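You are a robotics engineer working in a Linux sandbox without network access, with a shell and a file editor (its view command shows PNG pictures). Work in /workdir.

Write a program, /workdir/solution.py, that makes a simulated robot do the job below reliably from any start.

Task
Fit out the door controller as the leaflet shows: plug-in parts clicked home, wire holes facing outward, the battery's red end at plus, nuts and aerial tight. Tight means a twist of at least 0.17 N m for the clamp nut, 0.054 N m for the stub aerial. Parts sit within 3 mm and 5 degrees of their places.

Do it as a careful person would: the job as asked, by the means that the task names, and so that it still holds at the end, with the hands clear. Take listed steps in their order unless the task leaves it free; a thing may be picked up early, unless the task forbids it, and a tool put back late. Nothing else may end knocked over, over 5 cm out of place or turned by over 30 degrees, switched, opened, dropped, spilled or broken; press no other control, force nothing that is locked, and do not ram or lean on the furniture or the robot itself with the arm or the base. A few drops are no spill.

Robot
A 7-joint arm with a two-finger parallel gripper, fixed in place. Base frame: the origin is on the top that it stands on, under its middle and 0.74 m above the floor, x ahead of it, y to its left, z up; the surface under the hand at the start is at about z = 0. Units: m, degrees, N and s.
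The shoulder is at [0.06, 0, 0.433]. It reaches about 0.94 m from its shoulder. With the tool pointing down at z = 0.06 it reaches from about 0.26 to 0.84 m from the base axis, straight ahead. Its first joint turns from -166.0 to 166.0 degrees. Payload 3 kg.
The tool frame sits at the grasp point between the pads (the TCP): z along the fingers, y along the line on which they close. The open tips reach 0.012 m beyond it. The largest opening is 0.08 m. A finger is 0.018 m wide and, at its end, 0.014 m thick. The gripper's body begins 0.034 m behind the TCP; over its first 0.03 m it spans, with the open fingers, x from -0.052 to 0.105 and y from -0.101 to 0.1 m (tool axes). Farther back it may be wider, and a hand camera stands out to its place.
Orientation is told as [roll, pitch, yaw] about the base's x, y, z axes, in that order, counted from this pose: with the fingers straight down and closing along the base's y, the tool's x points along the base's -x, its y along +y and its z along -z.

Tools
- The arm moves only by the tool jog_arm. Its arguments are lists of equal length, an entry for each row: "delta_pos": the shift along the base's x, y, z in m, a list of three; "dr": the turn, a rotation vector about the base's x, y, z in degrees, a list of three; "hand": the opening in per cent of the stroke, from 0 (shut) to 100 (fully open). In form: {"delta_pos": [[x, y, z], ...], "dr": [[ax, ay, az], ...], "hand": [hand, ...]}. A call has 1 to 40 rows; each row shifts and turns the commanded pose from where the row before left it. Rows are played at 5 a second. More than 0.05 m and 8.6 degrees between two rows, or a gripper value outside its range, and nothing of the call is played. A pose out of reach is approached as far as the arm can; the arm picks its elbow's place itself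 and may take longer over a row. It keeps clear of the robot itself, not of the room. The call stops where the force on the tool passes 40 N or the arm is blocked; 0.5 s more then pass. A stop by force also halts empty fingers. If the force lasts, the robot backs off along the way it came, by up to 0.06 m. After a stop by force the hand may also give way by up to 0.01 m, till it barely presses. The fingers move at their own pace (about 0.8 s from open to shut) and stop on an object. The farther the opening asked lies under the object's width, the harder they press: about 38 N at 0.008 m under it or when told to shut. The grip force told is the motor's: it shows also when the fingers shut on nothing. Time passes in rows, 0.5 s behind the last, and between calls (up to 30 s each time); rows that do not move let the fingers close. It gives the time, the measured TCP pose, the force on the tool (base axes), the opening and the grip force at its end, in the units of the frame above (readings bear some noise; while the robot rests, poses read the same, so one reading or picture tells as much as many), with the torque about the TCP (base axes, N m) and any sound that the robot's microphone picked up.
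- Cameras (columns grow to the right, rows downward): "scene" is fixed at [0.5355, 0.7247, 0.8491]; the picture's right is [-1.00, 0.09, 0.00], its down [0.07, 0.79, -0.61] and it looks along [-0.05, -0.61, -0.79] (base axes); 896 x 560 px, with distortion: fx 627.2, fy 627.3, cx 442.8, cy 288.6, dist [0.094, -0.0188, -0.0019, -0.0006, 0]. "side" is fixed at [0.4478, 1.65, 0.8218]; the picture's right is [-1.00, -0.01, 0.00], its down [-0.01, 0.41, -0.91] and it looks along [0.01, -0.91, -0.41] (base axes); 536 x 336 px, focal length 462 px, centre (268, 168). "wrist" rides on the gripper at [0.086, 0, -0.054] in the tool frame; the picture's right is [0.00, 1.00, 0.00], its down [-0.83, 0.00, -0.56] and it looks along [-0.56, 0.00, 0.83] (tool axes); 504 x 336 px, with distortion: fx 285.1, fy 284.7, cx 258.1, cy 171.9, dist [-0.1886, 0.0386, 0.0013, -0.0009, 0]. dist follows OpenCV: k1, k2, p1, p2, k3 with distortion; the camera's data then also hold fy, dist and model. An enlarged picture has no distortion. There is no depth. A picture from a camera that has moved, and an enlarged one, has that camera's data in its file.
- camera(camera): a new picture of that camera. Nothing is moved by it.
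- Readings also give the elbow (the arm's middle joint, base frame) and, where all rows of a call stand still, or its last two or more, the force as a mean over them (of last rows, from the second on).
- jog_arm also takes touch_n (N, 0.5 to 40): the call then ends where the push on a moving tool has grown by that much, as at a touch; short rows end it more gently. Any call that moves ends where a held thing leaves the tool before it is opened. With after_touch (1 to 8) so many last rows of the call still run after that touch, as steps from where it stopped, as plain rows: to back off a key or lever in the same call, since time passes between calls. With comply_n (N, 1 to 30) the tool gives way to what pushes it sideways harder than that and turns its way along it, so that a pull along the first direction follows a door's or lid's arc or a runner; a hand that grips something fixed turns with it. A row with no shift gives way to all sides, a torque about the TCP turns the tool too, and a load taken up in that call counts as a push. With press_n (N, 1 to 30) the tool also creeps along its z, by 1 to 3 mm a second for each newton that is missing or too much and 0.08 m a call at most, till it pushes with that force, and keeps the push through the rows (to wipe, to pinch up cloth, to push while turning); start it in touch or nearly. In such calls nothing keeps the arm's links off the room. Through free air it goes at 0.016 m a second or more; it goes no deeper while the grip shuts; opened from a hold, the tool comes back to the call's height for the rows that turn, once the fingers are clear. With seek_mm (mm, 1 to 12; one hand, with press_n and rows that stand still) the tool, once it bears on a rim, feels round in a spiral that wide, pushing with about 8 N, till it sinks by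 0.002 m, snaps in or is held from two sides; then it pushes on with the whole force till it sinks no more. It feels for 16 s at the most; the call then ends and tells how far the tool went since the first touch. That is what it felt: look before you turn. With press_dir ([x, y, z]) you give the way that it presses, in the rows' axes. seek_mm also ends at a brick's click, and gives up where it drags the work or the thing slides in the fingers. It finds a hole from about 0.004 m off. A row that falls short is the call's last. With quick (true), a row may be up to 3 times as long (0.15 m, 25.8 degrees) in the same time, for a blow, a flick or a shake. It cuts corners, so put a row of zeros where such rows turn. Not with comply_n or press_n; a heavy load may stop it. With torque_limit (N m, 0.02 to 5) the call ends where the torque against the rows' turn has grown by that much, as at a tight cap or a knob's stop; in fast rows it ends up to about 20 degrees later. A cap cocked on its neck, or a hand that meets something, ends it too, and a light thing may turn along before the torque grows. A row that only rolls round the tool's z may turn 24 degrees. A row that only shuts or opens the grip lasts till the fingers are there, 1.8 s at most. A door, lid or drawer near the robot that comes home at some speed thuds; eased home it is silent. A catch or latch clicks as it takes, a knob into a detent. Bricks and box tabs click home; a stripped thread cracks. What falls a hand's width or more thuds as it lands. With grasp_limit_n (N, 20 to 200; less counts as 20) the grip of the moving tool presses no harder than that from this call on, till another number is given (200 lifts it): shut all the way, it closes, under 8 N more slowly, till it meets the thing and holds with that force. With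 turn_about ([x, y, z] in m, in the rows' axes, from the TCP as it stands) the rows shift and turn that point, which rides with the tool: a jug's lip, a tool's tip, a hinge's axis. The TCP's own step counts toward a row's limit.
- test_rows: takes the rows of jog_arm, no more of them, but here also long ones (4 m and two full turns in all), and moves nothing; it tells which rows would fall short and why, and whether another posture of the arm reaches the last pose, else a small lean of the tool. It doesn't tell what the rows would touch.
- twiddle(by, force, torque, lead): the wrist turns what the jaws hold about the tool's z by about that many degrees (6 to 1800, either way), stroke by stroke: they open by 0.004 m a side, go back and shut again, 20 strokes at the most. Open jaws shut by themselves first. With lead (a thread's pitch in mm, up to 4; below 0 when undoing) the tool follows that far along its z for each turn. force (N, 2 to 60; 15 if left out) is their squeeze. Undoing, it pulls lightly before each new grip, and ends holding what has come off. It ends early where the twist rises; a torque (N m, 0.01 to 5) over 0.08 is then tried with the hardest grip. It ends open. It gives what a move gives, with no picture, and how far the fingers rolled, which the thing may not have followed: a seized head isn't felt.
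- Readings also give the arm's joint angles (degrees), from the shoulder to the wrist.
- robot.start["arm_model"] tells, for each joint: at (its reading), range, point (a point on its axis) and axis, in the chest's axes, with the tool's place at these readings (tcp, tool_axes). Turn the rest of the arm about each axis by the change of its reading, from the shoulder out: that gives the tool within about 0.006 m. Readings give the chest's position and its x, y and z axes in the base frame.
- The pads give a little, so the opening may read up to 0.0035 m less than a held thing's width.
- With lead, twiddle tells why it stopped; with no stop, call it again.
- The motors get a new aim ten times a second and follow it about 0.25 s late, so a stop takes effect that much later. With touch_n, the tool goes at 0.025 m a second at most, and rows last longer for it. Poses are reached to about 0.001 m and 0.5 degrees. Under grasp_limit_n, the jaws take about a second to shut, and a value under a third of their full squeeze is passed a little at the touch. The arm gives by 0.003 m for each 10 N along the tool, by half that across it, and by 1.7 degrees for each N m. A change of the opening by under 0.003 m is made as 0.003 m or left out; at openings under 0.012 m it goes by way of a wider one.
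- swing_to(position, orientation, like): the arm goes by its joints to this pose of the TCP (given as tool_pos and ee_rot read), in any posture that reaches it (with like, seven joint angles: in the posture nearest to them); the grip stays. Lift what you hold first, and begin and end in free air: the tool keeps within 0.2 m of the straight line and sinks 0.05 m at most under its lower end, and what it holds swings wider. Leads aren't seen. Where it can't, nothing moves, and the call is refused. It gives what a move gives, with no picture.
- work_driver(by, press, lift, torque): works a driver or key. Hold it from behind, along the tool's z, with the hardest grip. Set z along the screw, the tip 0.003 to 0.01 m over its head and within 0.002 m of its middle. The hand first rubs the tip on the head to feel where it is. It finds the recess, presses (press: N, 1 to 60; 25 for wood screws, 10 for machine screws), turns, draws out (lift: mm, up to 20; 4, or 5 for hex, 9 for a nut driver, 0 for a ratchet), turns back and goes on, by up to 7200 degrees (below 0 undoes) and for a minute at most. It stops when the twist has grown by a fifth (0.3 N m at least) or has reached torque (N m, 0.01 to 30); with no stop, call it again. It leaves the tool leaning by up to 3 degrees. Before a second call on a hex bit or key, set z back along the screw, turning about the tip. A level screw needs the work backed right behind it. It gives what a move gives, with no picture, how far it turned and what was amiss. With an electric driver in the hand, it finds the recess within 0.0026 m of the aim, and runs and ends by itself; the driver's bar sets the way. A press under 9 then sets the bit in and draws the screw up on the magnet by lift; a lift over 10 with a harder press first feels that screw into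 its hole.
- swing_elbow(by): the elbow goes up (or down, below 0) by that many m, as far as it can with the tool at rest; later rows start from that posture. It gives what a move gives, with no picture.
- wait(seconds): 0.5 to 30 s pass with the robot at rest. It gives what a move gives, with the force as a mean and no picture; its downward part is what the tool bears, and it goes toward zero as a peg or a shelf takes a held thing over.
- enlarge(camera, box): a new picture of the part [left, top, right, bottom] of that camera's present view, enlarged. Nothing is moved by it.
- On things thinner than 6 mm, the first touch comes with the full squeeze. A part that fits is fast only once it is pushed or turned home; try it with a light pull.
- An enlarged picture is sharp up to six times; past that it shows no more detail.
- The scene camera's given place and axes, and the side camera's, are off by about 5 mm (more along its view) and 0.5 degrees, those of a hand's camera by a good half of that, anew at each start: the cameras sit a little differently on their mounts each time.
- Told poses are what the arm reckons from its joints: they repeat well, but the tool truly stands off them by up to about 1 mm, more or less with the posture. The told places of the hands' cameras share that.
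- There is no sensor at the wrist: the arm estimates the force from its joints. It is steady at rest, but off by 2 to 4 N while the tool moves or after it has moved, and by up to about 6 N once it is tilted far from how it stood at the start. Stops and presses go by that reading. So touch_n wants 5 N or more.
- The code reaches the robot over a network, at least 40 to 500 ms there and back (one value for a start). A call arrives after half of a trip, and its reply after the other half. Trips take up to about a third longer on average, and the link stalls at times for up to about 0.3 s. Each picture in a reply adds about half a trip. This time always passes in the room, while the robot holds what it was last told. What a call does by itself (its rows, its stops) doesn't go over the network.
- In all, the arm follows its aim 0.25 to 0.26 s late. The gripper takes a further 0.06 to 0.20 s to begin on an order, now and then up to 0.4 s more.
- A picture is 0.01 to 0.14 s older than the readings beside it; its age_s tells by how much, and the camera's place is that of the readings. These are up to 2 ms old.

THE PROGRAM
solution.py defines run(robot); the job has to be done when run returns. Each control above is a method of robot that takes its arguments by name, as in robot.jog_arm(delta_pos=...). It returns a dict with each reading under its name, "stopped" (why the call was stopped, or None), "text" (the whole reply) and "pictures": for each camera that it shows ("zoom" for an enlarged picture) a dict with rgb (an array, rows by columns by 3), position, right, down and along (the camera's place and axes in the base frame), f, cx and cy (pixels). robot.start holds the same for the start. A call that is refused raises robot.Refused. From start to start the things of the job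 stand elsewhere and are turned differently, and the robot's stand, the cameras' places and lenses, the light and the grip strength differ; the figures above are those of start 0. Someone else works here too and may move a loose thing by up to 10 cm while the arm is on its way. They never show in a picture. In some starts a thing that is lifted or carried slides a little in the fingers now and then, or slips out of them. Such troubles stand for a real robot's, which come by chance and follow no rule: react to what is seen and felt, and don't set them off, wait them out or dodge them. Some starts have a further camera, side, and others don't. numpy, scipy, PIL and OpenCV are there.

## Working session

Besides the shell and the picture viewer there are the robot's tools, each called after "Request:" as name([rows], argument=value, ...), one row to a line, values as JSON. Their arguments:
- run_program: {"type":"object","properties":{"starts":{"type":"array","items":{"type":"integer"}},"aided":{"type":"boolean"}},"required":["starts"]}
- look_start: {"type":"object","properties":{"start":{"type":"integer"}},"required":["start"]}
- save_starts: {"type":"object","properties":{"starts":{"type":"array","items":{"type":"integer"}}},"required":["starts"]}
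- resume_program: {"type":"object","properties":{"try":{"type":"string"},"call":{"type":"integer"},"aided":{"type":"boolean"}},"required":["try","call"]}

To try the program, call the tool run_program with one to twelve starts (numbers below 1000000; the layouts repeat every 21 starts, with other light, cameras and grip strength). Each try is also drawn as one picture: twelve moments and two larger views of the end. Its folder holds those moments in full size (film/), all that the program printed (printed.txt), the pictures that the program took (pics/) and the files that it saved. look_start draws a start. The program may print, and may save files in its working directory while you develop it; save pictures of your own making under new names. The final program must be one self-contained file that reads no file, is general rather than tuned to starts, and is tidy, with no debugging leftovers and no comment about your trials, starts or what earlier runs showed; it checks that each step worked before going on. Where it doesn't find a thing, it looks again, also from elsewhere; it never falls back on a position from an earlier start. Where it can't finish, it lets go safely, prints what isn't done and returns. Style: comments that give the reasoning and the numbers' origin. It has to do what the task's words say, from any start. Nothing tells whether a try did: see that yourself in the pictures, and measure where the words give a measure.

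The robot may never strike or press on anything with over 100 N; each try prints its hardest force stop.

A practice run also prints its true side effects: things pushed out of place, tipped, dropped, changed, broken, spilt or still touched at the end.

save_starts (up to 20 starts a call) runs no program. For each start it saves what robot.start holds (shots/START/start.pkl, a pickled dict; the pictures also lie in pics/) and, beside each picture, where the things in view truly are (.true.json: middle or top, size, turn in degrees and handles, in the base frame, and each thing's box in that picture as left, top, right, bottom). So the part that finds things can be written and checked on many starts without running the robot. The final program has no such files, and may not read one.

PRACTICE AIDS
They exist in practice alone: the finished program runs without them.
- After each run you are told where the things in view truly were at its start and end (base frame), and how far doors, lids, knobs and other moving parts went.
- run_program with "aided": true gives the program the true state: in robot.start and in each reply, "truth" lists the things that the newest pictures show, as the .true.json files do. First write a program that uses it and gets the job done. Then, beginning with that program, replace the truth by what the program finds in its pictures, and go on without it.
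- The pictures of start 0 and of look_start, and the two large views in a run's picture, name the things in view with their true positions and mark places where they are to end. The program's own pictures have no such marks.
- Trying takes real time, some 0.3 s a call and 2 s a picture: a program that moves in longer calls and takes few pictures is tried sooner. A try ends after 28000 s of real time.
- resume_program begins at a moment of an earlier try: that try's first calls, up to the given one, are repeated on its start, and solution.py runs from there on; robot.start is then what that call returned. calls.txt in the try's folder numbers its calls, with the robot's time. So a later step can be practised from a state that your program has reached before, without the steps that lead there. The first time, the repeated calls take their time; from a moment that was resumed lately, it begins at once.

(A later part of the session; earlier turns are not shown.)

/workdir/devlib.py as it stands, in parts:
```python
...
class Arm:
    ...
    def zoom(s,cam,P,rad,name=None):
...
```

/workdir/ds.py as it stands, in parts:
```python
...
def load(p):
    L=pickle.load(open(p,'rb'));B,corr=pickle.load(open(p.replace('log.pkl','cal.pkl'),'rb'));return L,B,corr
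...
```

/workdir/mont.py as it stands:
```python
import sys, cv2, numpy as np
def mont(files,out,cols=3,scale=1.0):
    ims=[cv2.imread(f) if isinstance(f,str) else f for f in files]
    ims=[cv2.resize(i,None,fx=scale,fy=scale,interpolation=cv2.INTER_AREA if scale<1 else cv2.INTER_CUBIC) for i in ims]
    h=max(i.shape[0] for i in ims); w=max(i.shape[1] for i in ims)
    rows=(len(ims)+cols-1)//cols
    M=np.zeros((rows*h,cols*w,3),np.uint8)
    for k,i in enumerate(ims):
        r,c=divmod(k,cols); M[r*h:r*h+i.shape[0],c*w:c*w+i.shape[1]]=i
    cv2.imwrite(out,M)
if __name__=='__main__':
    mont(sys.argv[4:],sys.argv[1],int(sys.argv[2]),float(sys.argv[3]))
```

```bash
cd /workdir; ls runs/027_start217/pics | head -8; cat runs/027_start217/pics/$(ls runs/027_start217/pics | grep json | sed -n 5p); awk '{printf "%s:%s:%s ", $1,int($2),substr($4,1,4)}' runs/027_start217/calls.txt | fold -w 4000 | sed -n 2,3p | cut -c1-4000 | head -c 5000
```

```text
000_scene.json
000_scene.png
000_side.json
000_side.png
000_wrist.json
000_wrist.png
003_zoom.json
003_zoom.png
{"position": [0.2651, -0.2926, 0.5499], "right": [0.8205, 0.5718, -0.0002], "down": [0.5546, -0.7957, 0.2433], "along": [0.1388, -0.1997, -0.97], "f": 220.1, "cx": 257.6, "cy": 171.1, "age_s": 0.04} 325:504:jog_ 326:504:enla 327:507:jog_ 328:510:swin 329:512:swin 330:514:swin 331:515:swin 332:517:swin 333:517:enla 334:518:jog_ 335:520:jog_ 336:520:enla 337:521:enla 338:521:enla 339:522:jog_ 340:525:jog_ 341:528:jog_ 342:529:jog_ 343:531:jog_ 344:538:jog_ 345:539:jog_ 346:540:swin 347:544:swin 348:546:swin 349:546:enla 350:547:jog_ 351:549:jog_ 352:550:enla 353:551:jog_ 354:551:enla 355:554:jog_ 356:556:swin 357:558:swin 358:560:swin 359:561:jog_ 360:563:jog_ 361:565:swin 362:565:enla 363:568:jog_ 364:570:swin 365:570:enla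 366:570:enla 367:570:enla 368:571:enla 369:574:swin 370:574:enla 371:576:swin 372:576:enla 373:581:jog_ 374:584:swin 375:584:enla 376:585:jog_ 377:588:jog_ 378:588:enla 379:589:jog_ 380:589:enla 381:592:jog_ 382:593:swin 383:595:swin 384:596:swin 385:598:swin 386:598:enla 387:599:jog_ 388:601:jog_ 389:602:enla 390:602:enla 391:602:enla 392:604:jog_ 393:607:jog_ 394:609:jog_ 395:610:jog_ 396:612:jog_ 397:618:jog_ 398:620:swin 399:622:swin 400:625:swin 401:625:enla 402:627:jog_ 403:629:jog_ 404:632:swin 405:632:enla 406:634:jog_ 407:637:swin 408:637:enla 409:637:enla 410:638:enla 411:638:enla 412:641:swin 413:641:enla 414:643:swin 415:643:enla 416:648:jog_ 417:651:swin 418:652:swin 419:652:enla 420:653:jog_ 421:656:jog_ 422:656:enla 423:657:jog_ 424:657:enla 425:661:jog_ 426:662:swin 427:663:swin 428:665:swin 429:666:swin 430:668:swin 431:669:swin 432:671:swin 433:671:enla 434:672:jog_ 435:674:jog_ 436:675:enla 437:675:enla 438:675:enla 439:677:jog_ 440:680:jog_ 441:681:jog_ 442:683:jog_ 443:685:jog_ 444:692:jog_ 445:696:swin 446:699:swin 447:699:enla 448:700:jog_ 449:703:jog_ 450:703:enla 451:704:jog_ 452:704:enla 453:707:jog_ 454:708:swin 455:710:swin 456:711:swin 457:713:swin 458:715:swin 459:716:swin 460:718:swin 461:718:enla 462:719:jog_ 463:722:jog_ 464:723:jog_ 465:724:jog_ 466:725:jog_ 467:727:jog_ 468:729:jog_ 469:730:jog_ 470:732:swin 471:732:enla 472:734:swin 473:734:enla 474:739:jog_ 475:742:swin 476:745:swin 477:745:enla 478:746:jog_ 479:748:jog_ 480:748:enla 481:750:jog_ 482:750:enla 483:753:jog_ 484:754:swin 485:756:swin 486:758:swin 487:759:swin 488:759:enla 489:761:jog_ 490:763:jog_ 491:763:enla 492:763:enla 493:764:enla 494:765:jog_ 495:768:jog_ 496:771:jog_ 497:772:jog_ 498:774:jog_ 499:780:jog_ 500:782:swin 501:786:swin 502:790:swin 503:790:enla 504:791:jog_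 505:794:jog_ 506:794:enla 507:796:jog_ 508:796:enla 509:799:jog_ 510:800:swin 511:802:swin 512:804:swin 513:805:swin 514:807:swin 515:809:swin 516:810:swin 517:810:enla 518:811:jog_ 519:812:jog_ 520:813:enla 521:813:enla 522:814:enla 523:815:jog_ 524:817:jog_ 525:820:jog_ 526:822:jog_ 527:824:jog_ 528:831:jog_ 529:834:swin 530:836:swin 531:837:swin 532:837:enla 533:838:jog_ 534:841:jog_ 535:841:enla 536:843:jog_ 537:845:jog_ 538:847:swin 539:848:swin 540:850:swin 541:851:swin 542:852:jog_ 543:854:jog_ 544:855:jog_ 545:857:jog_ 546:859:swin 547:860:jog_ 548:863:jog_ 549:864:jog_ 550:866:jog_ 551:868:swin 552:869:jog_ 553:872:jog_ 554:873:jog_ 555:874:jog_ 556:875:jog_ 557:876:jog_ 558:877:jog_ 559:879:jog_ 560:883:jog_ 561:886:swin 562:887:swin 563:887:enla 564:890:jog_ 565:892:swin 566:892:enla 567:892:enla 568:892:enla 569:893:enla 570:895:swin 571:895:enla 572:898:swin 573:898:enla 574:918:jog_ 575:920:jog_ 576:923:swin 577:923:enla 578:926:jog_ 579:928:swin 580:928:enla 581:929:enla 582:929:enla 583:929:enla 584:932:swin 585:932:enla 586:934:swin 587:934:enla 588:955:jog_ 589:957:jog_ 590:959:swin 591:959:enla 592:961:jog_ 593:963:swin 594:964:enla 595:964:enla 596:964:enla 597:965:enla 598:967:swin 599:967:enla 600:969:swin 601:970:enla 602:989:jog_ 603:996:jog_ 604:999:swin 605:1002:swin 606:1004:swin 607:1004:enla 608:1006:jog_ 609:1009:jog_ 610:1009:enla 611:1011:jog_ 612:1011:enla 613:1014:jog_ 614:1016:swin 615:1017:swin 616:1019:swin 617:1020:swin 618:1022:swin 619:1023:swin 620:1025:swin 621:1025:enla 622:1026:jog_ 623:1028:jog_ 624:1028:enla 625:1029:enla 626:1029:enla 627:1030:jog_ 628:1032:jog_ 629:1035:jog_ 630:1037:
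jog_ 631:1039:jog_ 632:1048:jog_ 633:1049:jog_ 634:1051:swin 635:1053:swin 636:1053:enla 637:1054:jog_ 638:1057:jog_ 639:1057:enla 640:1058:jog_ 641:1059:enla 642:1062:jog_ 643:1064:swin 644:1065:swin 645:1067:swin 646:1068:swin 647:1068:enla 648:1070:jog_ 649:1072:jog_ 650:1072:enla 651:1073:enla 652:1073:enla 653:1075:jog_ 654:1078:jog_ 655:1080:jog_ 656:1082:jog_ 657:1089:jog_ 658:1090:jog_ 659:1092:swin 660:1094:swin 661:1094:enla 662:1095:jog_ 663:1098:jog_ 664:1098:enla 665:1100:jog_ 666:1100:enla 667:1103:jog_ 668:1105:swin 669:1106:swin 670:1107:swin 671:1107:enla 672:1109:jog_ 673:1112:jog_ 674:1113:enla 675:1114:enla 676:1114:enla 677:1115:jog_ 678:1120:jog_ 679:1121:jog_ 680:1124:jog_ 681:1126:swin 682:1126:enla 683:1129:swin 684:1130:enla 685:1136:jog_ 686:1139:swin 687:1139:enla 688:1140:jog_ 689:1143:jog_ 690:1143:enla 691:1145:jog_ 692:1145:enla 693:1148:jog_ 694:1150:swin 695:1151:swin 696:1153:swin 697:1155:swin 698:1157:swin 699:1157:enla 700:1158:jog_ 701:1160:jog_ 
```

```bash
cd /workdir; python3 - <<'E'
import glob,json
from mont import mont
fs=[f for f in sorted(glob.glob('runs/027_start217/pics/*zoom.png')) if 530<=int(f.split('/')[-1].split('_')[0])<=575]
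for f in fs:
    j=json.load(open(f.replace('.png','.json')));print(f[-12:],j['position'],j['along'])
mont(fs,'v/m1.png',4)
E
sed -n 1,318p src/k_plan.py
```

```text
530_zoom.png [0.3978, 0.0319, 0.0862] [0.5622, -0.0028, -0.827]
536_zoom.png [0.344, 0.0232, 0.1457] [-0.3918, -0.4006, -0.8283]
540_zoom.png [0.3444, 0.0228, 0.1127] [-0.3915, -0.4008, -0.8282]
541_zoom.png [0.3444, 0.0228, 0.1127] [-0.3915, -0.4008, -0.8282]
542_zoom.png [0.3444, 0.0228, 0.1127] [-0.3915, -0.4008, -0.8282]
552_zoom.png [0.6464, 0.1039, 0.1656] [0.1874, -0.0141, -0.9822]
555_zoom.png [0.6469, 0.1042, 0.1173] [0.1875, -0.0143, -0.9822]
557_zoom.png [0.6468, 0.1043, 0.1174] [0.1875, -0.0143, -0.9822]
567_zoom.png [0.3884, -0.1533, 0.0624] [-0.6969, 0.6902, -0.1951]
570_zoom.png [0.3884, -0.1533, 0.044] [-0.6969, 0.6902, -0.1949]
571_zoom.png [0.3884, -0.1534, 0.0441] [-0.697, 0.6902, -0.1947]
572_zoom.png [0.3884, -0.1534, 0.0441] [-0.6969, 0.6902, -0.1947]


# ---------------------------------------------------------------- choosing grasps

# The pad's face in the tool's x and z: its middle and half its size.
PAD_MIDDLE, PAD_HALF = 3 * MM, 8.75 * MM
# How much wider than the part the jaws stand: to take it, and to let go of it between neighbours.
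TAKING, LEAVING = 0.008, 0.004
STEEPEST = 62  # degrees; with more lean the hand would meet the table before the fingers do


class Grasps:
    """All ways to hold a kind of part: TCP poses in its frame, turned in steps of 5 degrees about the closing axis."""

    def __init__(self, kind):
        rows = []
        for group, ((axis, block), sign, angle) in enumerate(itertools.product(kind.grips, (1, -1), range(0, 360, 5))):
            size, centre = np.r_[block[:2], block[3] - block[2]] * MM, Z * np.mean(block[2:]) * MM
            up = X if axis[2] else Z
            side, along = np.cross(up, axis), turn(axis, angle) @ -up
            R = np.c_[np.cross(sign * axis, along), sign * axis, along]
            extents = abs(size @ side), size @ up
            face = np.array([u * extents[0] * side + v * extents[1] * up for u, v in itertools.product(np.linspace(-0.45, 0.45, 10), repeat=2)])
            # The pads may sit off the face's middle, towards the hand, to keep the finger tips off the ground.
            offsets = []
            for direction, extent in zip((side, up), extents):
                steps = np.arange(0, extent / 2 + 1.4 * PAD_HALF, np.clip(extent / 7, MM, 6 * MM))
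                square = abs(along @ direction) < 0.2
                offsets.append(np.outer(np.r_[steps, -steps[1:]] if square else -np.sign(along @ direction) * steps, direction))
            pads = (offsets[0][:, None] + offsets[1]).reshape(-1, 3)
            touched = (np.abs((face - pads[:, None]) @ R[:, ::2]) < PAD_HALF).all(-1)
            area = extents[0] * extents[1] / (170 * MM ** 2)
            share = np.minimum(touched.mean(1) * max(area, 1), 1)
            # A grip far from the middle lets the part's weight, or the push into its seat, turn it between the pads.
            lever = touched @ face / np.maximum(touched.sum(1), 1)[:, None]
            lever = np.abs(lever @ side) + 0.3 * np.abs(lever @ up)
            palm = (kind.shape.corners @ along).min() - (centre + pads) @ along + PAD_MIDDLE > -0.028
            cost = 0.8 * (1 - share) ** 2 + 25 * lever + 0.3 * max(1 - area, 0)
            for k in np.flatnonzero((share > 0.2) & palm):
                rows.append((pose(centre + pads[k] - PAD_MIDDLE * along, R), size @ axis, group, cost[k]))
        self.T, self.width, self.group, self.cost = (np.array(column) for column in zip(*rows))


grasps = functools.cache(Grasps)


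def spread(width, slack):
    """The opening round a part. Under 12 mm the jaws would go by way of a wider one."""
    return min(max(width + slack, 0.013), STROKE)


def crowding(room, T, width, opening, shut_room=None):
    """A cost for each TCP pose: zero with plenty of room round hand and fingers, infinite where they would touch."""
    cost = np.full(len(T), np.inf)
    i = np.flatnonzero(room.gap(T, np.vstack([fingers(opening, FINGER.corners), HAND_OUTLINE]), 1) > 0.0007)
    i = i[room.gap(T[i], fingers(opening, FINGER_SKIN), 1) > 0.0007]
    i = i[(shut_room or room).gap(T[i], fingers(width, FINGER_SKIN[FINGER_SKIN[:, 1] < 3 * MM]), 0) > 0.0005]
    body = room.gap(T[i], HAND_SKIN, 15)
    body[body < 0.012] = room.gap(T[i[body < 0.012]], HAND_FINE, 5)
    i, body = i[body > 0.0025], body[body > 0.0025]
    tips = room.gap(T[i], fingers(opening, FINGER_SKIN[FINGER_SKIN[:, 2] > -0.012]), 3)
    cost[i] = 0.3 * np.clip(1 - tips / 0.003, 0, 1) + 0.5 * np.clip(1 - body / 0.012, 0, 1) ** 2
    return cost


def fit(room, ways, T, slack, allowed=True, shut_room=None, reach=True):
    """The cost of each grasp on a part at T (one pose, or one for each grasp)."""
    hands = T @ ways.T
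    cost = np.full(len(hands), np.inf, np.float32)
    usable = allowed & (hands[:, 2, 2] < -np.cos(np.radians(STEEPEST))) & (np.abs(hands[:, 2, 1]) < 0.4)
    for width in np.unique(ways.width[usable]):
        i = np.flatnonzero(usable & (ways.width == width))
        cost[i] = crowding(room, hands[i], width, spread(width, slack), shut_room)
    i = np.flatnonzero(np.isfinite(cost))
    if reach and len(i):
        # Grasps of one attitude lie within a few mm of each other, so the arm is tried for the farthest of them.
        i = i[np.argsort(-np.linalg.norm(hands[i, :3, 3] - room.joints.shoulder, axis=1))]
        _, first, member = np.unique(ways.group[i], return_index=True, return_inverse=True)
        cost[i] += room.reach(hands[i[first]])[1][member]
    return cost


def tipped(kind, ways, T, degrees):
    """For each grasp, the part's pose when it is set down short of T by a tilt that spares the hand as much lean."""
    hands = T @ ways.T
    axes = -hands[:, :3, 1] * np.sign(hands[:, 2, :1])
    poses = np.tile(T, (len(hands), 1, 1))
    poses[:, :3, :3] = Rotation.from_rotvec(np.radians(degrees) * axes).as_matrix() @ T[:3, :3]
    poses[:, :3, 3] = apply(T, kind.shape.middle) - poses[:, :3, :3] @ kind.shape.middle
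    return grounded(kind.shape, poses, apply(T, kind.shape.corners)[:, 2].min())


class Stage:
    """A way to lay a part down on open ground, and what each grasp costs there to put it and to take it."""

    # A part that is let go up to 10 degrees short of its rest falls into it; the narrowest, a plug's nose, tips at 14.
    TILTS = np.array([0, 5, 10])

    def __init__(self, kind, T, guess=None):
        self.kind, self.T, self.sure = kind, T, False
        if guess:
            self.put, self.take = guess.put, guess.take

    def work_out(self, room, allowed=True, reach=True):
        ways = grasps(self.kind)
        self.take = fit(room, ways, self.T, TAKING, allowed, reach=reach)
        leaning = allowed & ((self.T @ ways.T)[:, 2, 2] > -0.87)
        puts = [self.take] + [fit(room, ways, tipped(self.kind, ways, self.T, tilt), TAKING, leaning, reach=reach) + 0.012 * tilt ** 2 for tilt in self.TILTS[1:]]
        self.put, self.tilt, self.sure = np.min(puts, 0), self.TILTS[np.argmin(puts, 0)], reach
        if not reach:
            # Until the arm has been tried on it, a stage is taken to cost a little more than a good one does.
            self.put, self.take = self.put + 0.3, self.take + 0.3
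        return self


@functools.cache
def open_stages(kind):
    """The part's rests on an empty table. A fuse or card on its blades is no rest."""
    empty = Room(None, (0, 0))
    rests = [up for up in kind.rests if up[2] < 1 or kind not in (RED_FUSE, PURPLE_FUSE, CARD)]
    return [Stage(kind, grounded(kind.shape, pose(-upright(up) @ kind.shape.middle, upright(up)), 0)).work_out(empty, reach=False) for up in rests]


def stages_for(kind, room, board, spots):
    """The ways to lay a part down for a new grasp: at the open spots, and for the card across the wide nests."""
    stages = [Stage(kind, pose(spot, turn(Z, yaw)) @ stage.T, stage) for spot in spots for yaw in range(0, 360, 30) for stage in open_stages(kind)]
    # Flat on the table, the card is too low for pads that lean far enough to stand it up. Its chips, 19.6 mm up, bridge a nest.
    for (_, x, y, _, width, top), yaw in itertools.product(NESTS if kind is CARD else (), (90, -90)):
        if width > 10:
            T = board @ pose(np.array([x, y, top + 2.6]) * MM, turn(Z, yaw) @ upright(Y)) @ pose(-Z * 19.6 * MM)
            stages.append(Stage(kind, T).work_out(room, reach=False))
    return stages


def variants(kind, T):
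    """The poses that describe the same part; for a round one, starting from that with its x level."""
    if kind.same is ALL_ROUND and abs(T[2, 2]) < 0.998:
        T = T @ pose(R=turn(Z, -np.degrees(np.arctan2(T[2, 0], T[2, 1]))))
    return [T @ S for S in kind.same]


def seat_costs(kind, room, seat):
    """The cost of each grasp for the move into the seat, for each of the poses in which the part fits it."""
    ways = grasps(kind)
    lean = np.degrees(np.arccos(np.abs(ways.T[:, 2, 2]).clip(0, 1)))
    if kind.fixing == 'screw':
        # The wrist turns about the tool's own axis, so that has to be the thread's.
        allowed = (lean < 1) & (np.hypot(ways.T[:, 0, 3], ways.T[:, 1, 3]) < 0.1 * MM)
    else:
        allowed = lean < (STEEPEST if kind.fixing == 'click' else 21)
    seats = [seat @ S for S in kind.same]
    return seats, np.array([fit(room, ways, T, LEAVING, allowed) + lean / 70 for T in seats], np.float32)


# hand is the TCP pose at which the jaws shut, from `opening` to about `width`; grasp is that pose in the part's frame.
# goal is the part's next pose, in its seat if `seats`; it is None where the part is only to be brought into the open.
Move = collections.namedtuple('Move', 'hand width opening grasp goal seats')


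def reluctance(hands, shunned):
    """A cost for being like one of the TCP poses that have failed before."""
    return sum((0.7 * (np.abs(hands - hand) < [0.2, 0.2, 0.2, 0.012]).all((1, 2)) for hand in shunned), np.zeros(len(hands)))


def plan(part, room, room_with, seat, stages, shunned, stops_left):
    """The first move of the cheapest way to take a part to its seat, laying it down at most `stops_left` times; or None."""
    kind, ways = part.kind, grasps(part.kind)
    seats, into = seat_costs(kind, room, seat)
    into += [reluctance(T @ ways.T, shunned) for T in seats]
    starts = variants(kind, part.T)
    out = np.array([fit(room_with, ways, T, TAKING, shut_room=room) + reluctance(T @ ways.T, shunned) for T in starts])
    own, seated = (ways.cost + 1).astype(np.float32), into.min(0)
    for _ in range(60):
        put, take = np.array([stage.put for stage in stages]), np.array([stage.take for stage in stages])
        # held[n][g] is the cost from holding the part by grasp g to its seat with at most n stops, lying[n][k] from stage k.
        held, lying = [seated], []
        for _ in range(stops_left):
            lying.append((take + (own + held[-1])).min(1))
            held.append(np.minimum(seated, (put + lying[-1][:, None]).min(0)))
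        total = out + own + held[-1]
        if not np.isfinite(total.min()):
            return None
        start, first = np.unravel_index(total.argmin(), total.shape)
        g, stops = first, []
        for n in reversed(range(stops_left)):
            if held[n + 1][g] >= seated[g]:
                break
            stops.append(stages[(put[:, g] + lying[n]).argmin()])
            g = (stops[-1].take + own + held[n]).argmin()
        doubtful = [stage for stage in stops if not stage.sure]
        if not doubtful:
            goal = tipped(kind, ways, stops[0].T, stops[0].tilt[first])[first] if stops else seats[into[:, first].argmin()]
            width, grasp = ways.width[first], ways.T[first]
            return Move(starts[start] @ grasp, width, spread(width, TAKING), grasp, goal, not stops)
        stage = doubtful[0].work_out(room, np.isfinite(doubtful[0].put))
        stage.put += reluctance(stage.T @ ways.T, shunned)
    return None


def snatch(part, room, room_with, shunned):
    """A move that only gets a part out of a tight place, the hand turned and tilted in any way that fits in there; or None.

    The pads need not meet its faces squarely: they turn it to themselves, or hold it by two corners.
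    """
    shape = part.kind.shape
    rims = [(piece, piece.rim(max(shape.radius / 9, 1.5 * MM))) for piece in shape.pieces]
    # A point on an edge is listed once for each of the faces that meet there.
    faces = [(rim, piece.planes, np.nonzero(np.abs(rim @ piece.planes[:, :3].T + piece.planes[:, 3]) < 0.01 * MM)) for piece, rim in rims]
    points = apply(part.T, np.vstack([rim[i] for rim, _, (i, _) in faces])) - part.middle
    normals = np.vstack([planes[k, :3] for _, planes, (_, k) in faces]) @ part.T[:3, :3].T
    offsets = np.linspace(-1, 1, 13) * max(shape.radius - 0.005, 0.009)
    backs = np.array([-1.5, 0, 1, 2, 3, 4, 5, 6, 7, 8, 9, 10, 12, 14]) * MM + max(points[:, 2].max() - 0.012, 0)
    attitudes = list(itertools.product(range(0, 360, 10), (0, 5, 15, 30, 45, -5, -15, -30), (0, 10, -10, 15, -15, 20, -20)))
    turns, rows = np.array([spin(2, yaw) @ spin(1, lean) @ spin(0, roll) @ DOWN for yaw, lean, roll in attitudes]), []
    for k, ((_, lean, roll), R) in enumerate(zip(attitudes, turns)):
        # The part's extent between the fingers, for each place of the pads: of all of it, and with the pads' last few mm left out.
        # A face that slopes by over 40 degrees would be squeezed out from between them, and so gives no firm hold.
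        sides = np.zeros((3, 2, len(offsets), len(backs)))
        for (n, (rim, tip, square)), (m, s) in itertools.product(enumerate(((-1, -1, 0), (1.5, 1.5, 0.76), (0, 5, 0))), enumerate((1, -1))):
            x, y, z = (points[s * normals @ R[:, 1] >= square] @ R).T
            inside = (np.abs(x - offsets[:, None, None]) < PAD_HALF - rim * MM) & (z + backs[:, None] < PAD_HALF - tip * MM)
            sides[n, m] = np.where(inside, s * y, -1).max(-1, initial=-1)
        width, firm, deep = sides.sum(1).clip(0)
        askew = np.degrees(np.arccos(np.abs(R[:, 1] @ part.T[:3, :3]).max()))
        # Where the part is widest at the pads' very rim, the squeeze tends to drive it out; a long one swings wide as it turns.
        cost = (150 * (width - firm) + 0.5 * (1 - deep / np.maximum(width, MM)) + 20 * (np.abs(offsets)[:, None] + np.abs(backs))
                + askew * shape.radius + abs(lean) / 200 + abs(roll) / 50)
        i, j = np.nonzero((firm > 0.7 * width) & (firm > 0.004) & (width < 0.072))
        tcp = np.c_[offsets[i], (sides[0, 0] - sides[0, 1])[i, j] / 2, -backs[j] - PAD_MIDDLE]
        rows.append(np.c_[cost[i, j], width[i, j], part.middle + tcp @ R.T, np.full(len(i), k)])
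    rows = np.vstack(rows)
    # Dearer moves than this need a poor hold and a strained arm together.
    rows, best, least = rows[rows[:, 0].argsort()], None, 2.5
    for chunk in np.array_split(rows, len(rows) // 6000 + 1):
        hands = np.tile(pose(), (len(chunk), 1, 1))
        hands[:, :3, 3], hands[:, :3, :3] = chunk[:, 2:5], turns[chunk[:, 5].astype(int)]
        own, widths = chunk[:, 0] + reluctance(hands, shunned), np.round(chunk[:, 1] / 0.002) * 0.002
        for width, slack in itertools.product(np.unique(widths[own < least]), (0.016, 0.01, 0.006)):
            i = np.flatnonzero((widths == width) & (own < least))
            cost = own[i] + crowding(room_with, hands[i], 0.7 * width, spread(width, slack), room) + 0.15 * (slack < TAKING)
            i, cost = i[cost < least], cost[cost < least]
            if len(i):
                cost += room.reach(hands[i])[1]
                if cost.min() < least:
                    hand, least = hands[i[cost.argmin()]], cost.min()
                    best = Move(hand, width, spread(width, slack), inv(part.T) @ hand, None, False)
    return best


# hand is the TCP pose at which one finger's tip touches the part's top, and way the shift that draws it along from there.
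Drag = collections.namedtuple('Drag', 'hand opening way')


def drag(part, room, room_with, on_table, shunned):
    """A way to draw a part that cannot be gripped 60 mm further into the open; or None. on_table tells that of points."""
    shape, rows = part.kind.shape, []
    corners = apply(part.T, shape.corners)
    rim = corners[corners[:, 2] > corners[:, 2].max() - 1.5 * MM]
    top = np.r_[rim[:, :2].mean(0), rim[:, 2].max()]
    # The tip goes onto the top's middle, or half way from there to its rim.
    offsets = [0 * Z] + [(rim[(rim @ way).argmax()] - top) * [0.5, 0.5, 0] for way in spin(2, np.arange(45, 360, 90)) @ X]
    # Either finger of the open jaws reaches 47 mm further to one side than the shut jaws do.
    for (opening, side), yaw, lean, roll in itertools.product(((0, 1), (STROKE, 1), (STROKE, -1)), range(0, 360, 5),
                                                              (0, 10, 25, 45, -15), (0, 10, -10, 35, -35)):
        R = spin(2, yaw) @ spin(1, lean) @ spin(0, roll) @ DOWN
        finger = (FINGER.corners + Y * opening / 2) * [1, side, 1] @ R.T
        tcp = top - finger[finger[:, 2] < finger[:, 2].min() + MM].mean(0)
        rows += [(pose(tcp + offset, R), opening, abs(lean) / 100 + abs(roll) / 70 + 30 * np.linalg.norm(offset)) for offset in offsets]
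    hands, openings, own = (np.array(column) for column in zip(*rows))

    def cost(scene, i, shift):
        T, total = pose(shift + 2 * MM * Z) @ hands[i], np.zeros(len(i))
        for opening in (0, STROKE):
            total[openings[i] == opening] = crowding(scene, T[openings[i] == opening], opening, opening)
        for j in np.array_split(np.flatnonzero(np.isfinite(total)), 10):
            total[j] += room.reach(T[j])[1]
        return total

    own += cost(room_with, np.arange(len(hands)), 0 * Z) + reluctance(hands, shunned)
    best, ways = np.argsort(own)[:60], 0.06 * spin(2, np.arange(0, 360, 20)) @ X
    gain = room.ease(top + ways) - room.ease(top)
    for way in ways[np.argsort(-gain)[:(gain > 0).sum()]]:
        path = np.outer(np.arange(1, 7) / 6, way)
        if on_table(top + way) and room.gap(np.array([shifted(part.T, d) for d in path]), shape.skin[0], 2).min() > -1.5 * MM:
            total = own[best] + np.max([cost(room, best, d) for d in path], 0)
            if np.isfinite(total.min()):
                return Drag(hands[best[total.argmin()]], openings[best[total.argmin()]], way)
    return None


PINCH = 0.04  # the opening from which the jaws gather cloth


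def peel(spot, room, solid, inside):
    """A way to fold back the cloth over a spot: the TCP pose of the pinch, and the shift that lays it aside; or None.

    solid is the room without cloth, and inside tells how far points lie inside a cloth's rim.
    """
    bearings = np.arange(0, 360, 5)
    outs = spin(2, bearings) @ X
    # 40 mm away the pads do not catch the part itself.
    sites = (spot + 0.04 * outs) * [1, 1, 0]
    sites[:, 2] = solid.height(sites, 8) + 0.016
    # Lifted by its middle, a flap hangs as a pouch with the part in it. Its free end is where there is the least cloth round about.
    cloth = sum((inside(sites[:, None] + far * outs) > 0).mean(1) for far in (0.02, 0.04, 0.06))
    usable = np.flatnonzero((inside(sites) > 0.004) & (inside(spot + 0.02 * outs) > 0))
    inward = unit(inside(spot + 0.02 * outs) @ outs)
    side, askew, lean = np.array(list(itertools.product((0, 180), (0, 15, -15, 30, -30), (0, 15, -15)))).T
    for k in usable[np.argsort(cloth[usable])]:
        hands = np.array([pose(sites[k], R) for R in spin(2, bearings[k] + side + askew) @ spin(1, lean) @ DOWN])
        # Nothing may end 50 mm out of its place, and the flap's end falls up to 13 mm further than the hand goes.
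        way, cost = 0.03 * unit(0.3 * outs[k] + inward), (np.abs(askew) + np.abs(lean)) / 150
        for T in (hands, pose(way + Z * 0.015) @ hands):
            # The hand may brush the cloth, whose height is only guessed.
            cost += crowding(solid, T, 0, PINCH) + room.reach(T)[1] + 40 * np.maximum(0.005 - room.gap(T, HAND_SKIN, 5), 0)
        if cost.min() < 3.5:
            return hands[cost.argmin()], way
    return None
```

View /workdir/v/m1.png

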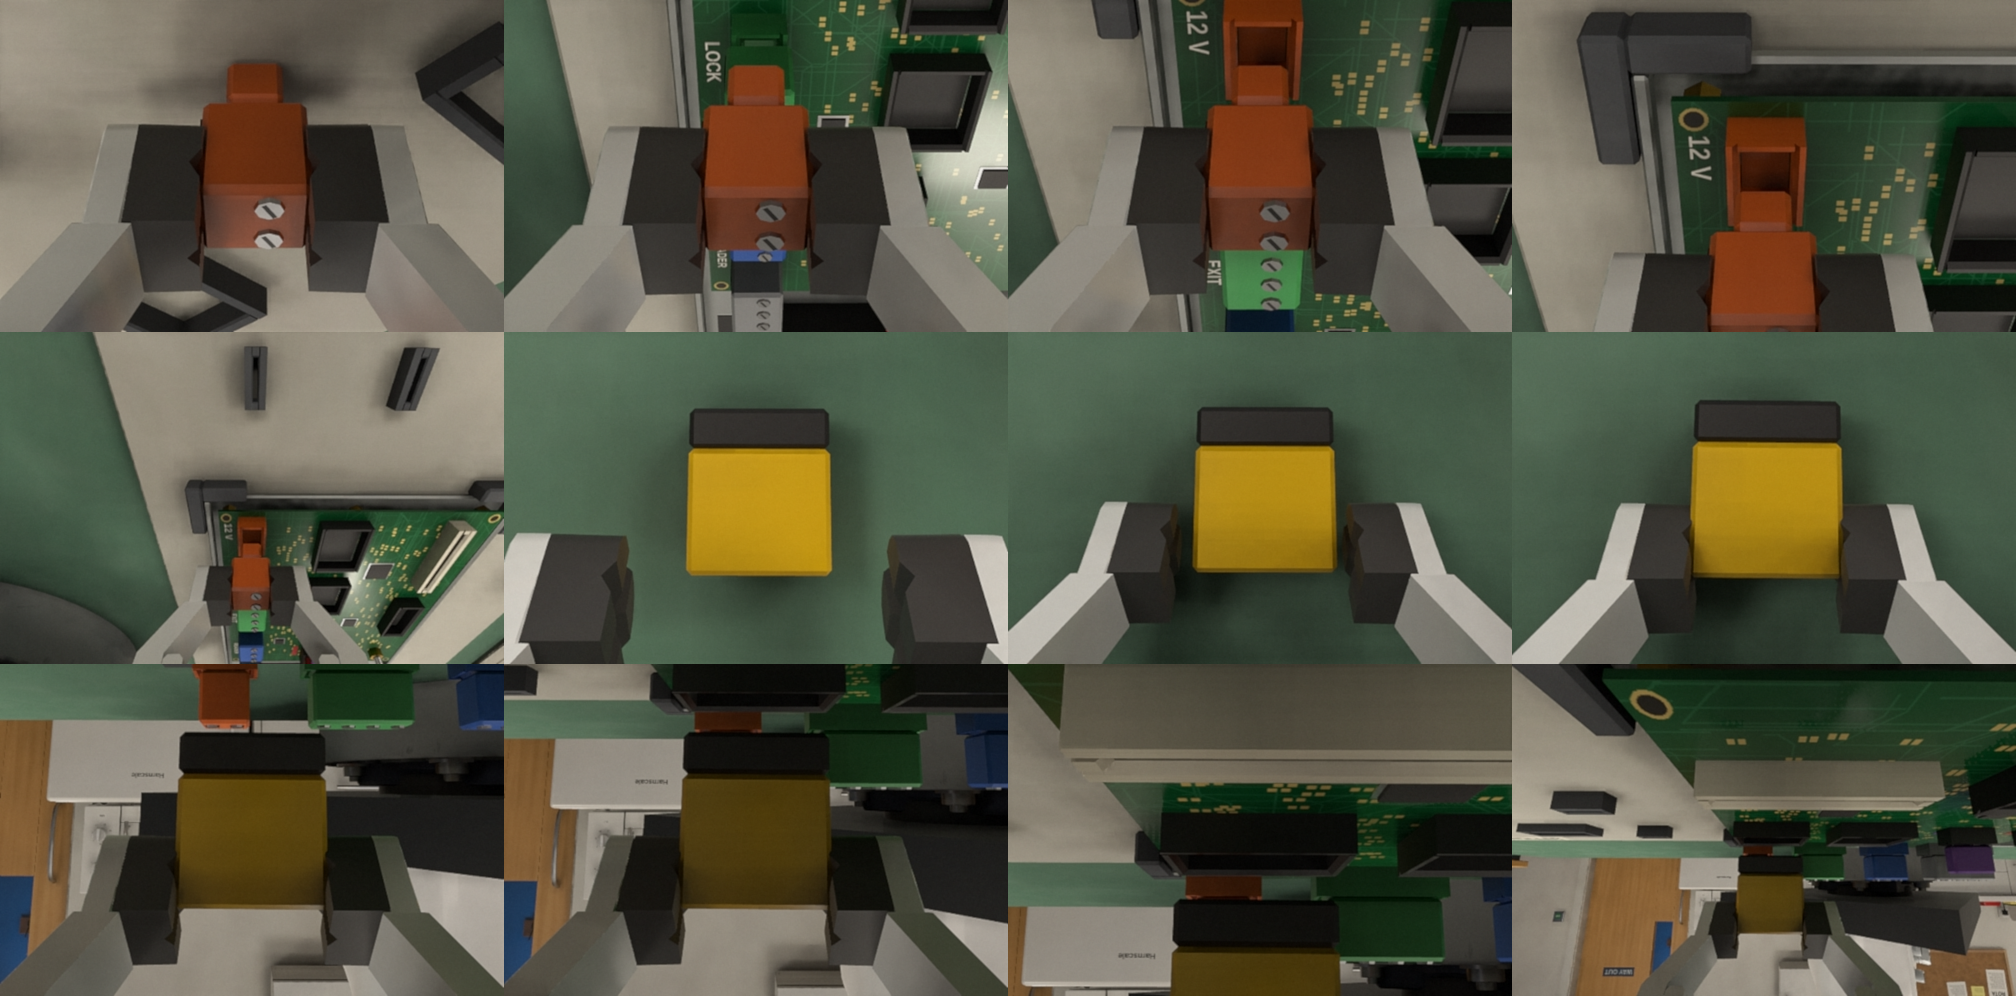

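```bash
cd /workdir; python3 - <<'E'
import glob,json
from mont import mont
fs=[f for f in sorted(glob.glob('runs/027_start217/pics/*zoom.png')) if 573<=int(f.split('/')[-1].split('_')[0])<=640]
for f in fs:
    j=json.load(open(f.replace('.png','.json')));print(f[-12:],j['position'],j['along'])
mont(fs[:16],'v/m1.png',4)
E

```

```text
582_zoom.png [0.3104, -0.1885, 0.1184] [0.5268, -0.1912, -0.8282]
585_zoom.png [0.3096, -0.1882, 0.0775] [0.5271, -0.1907, -0.8281]
614_zoom.png [0.3608, -0.1648, 0.3583] [-0.346, -0.0015, -0.9382]
618_zoom.png [0.4943, 0.1249, 0.349] [-0.1703, 0.2978, -0.9393]
619_zoom.png [0.4943, 0.1245, 0.349] [-0.1695, 0.2984, -0.9393]
620_zoom.png [0.4942, 0.1243, 0.3489] [-0.1694, 0.2983, -0.9394]
621_zoom.png [0.4942, 0.1243, 0.3489] [-0.1695, 0.2982, -0.9394]
623_zoom.png [0.4736, 0.169, 0.2171] [-0.1703, 0.2976, -0.9394]
625_zoom.png [0.4358, 0.3544, 0.1952] [0.001, -0.5448, -0.8386]
629_zoom.png [0.3612, -0.1639, 0.3585] [-0.3434, 0.0013, -0.9391]
632_zoom.png [0.4332, 0.2346, 0.3706] [-0.0007, -0.0023, -1.0]
633_zoom.png [0.4333, 0.2343, 0.3706] [-0.0008, -0.0018, -1.0]
634_zoom.png [0.4333, 0.2342, 0.3706] [-0.0008, -0.0018, -1.0]
635_zoom.png [0.4333, 0.2342, 0.3706] [-0.0009, -0.0019, -1.0]
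637_zoom.png [0.4363, 0.2345, 0.2303] [-0.0018, -0.0021, -1.0]
639_zoom.png [0.3016, 0.3117, 0.1667] [0.6112, -0.3536, -0.7082]
```

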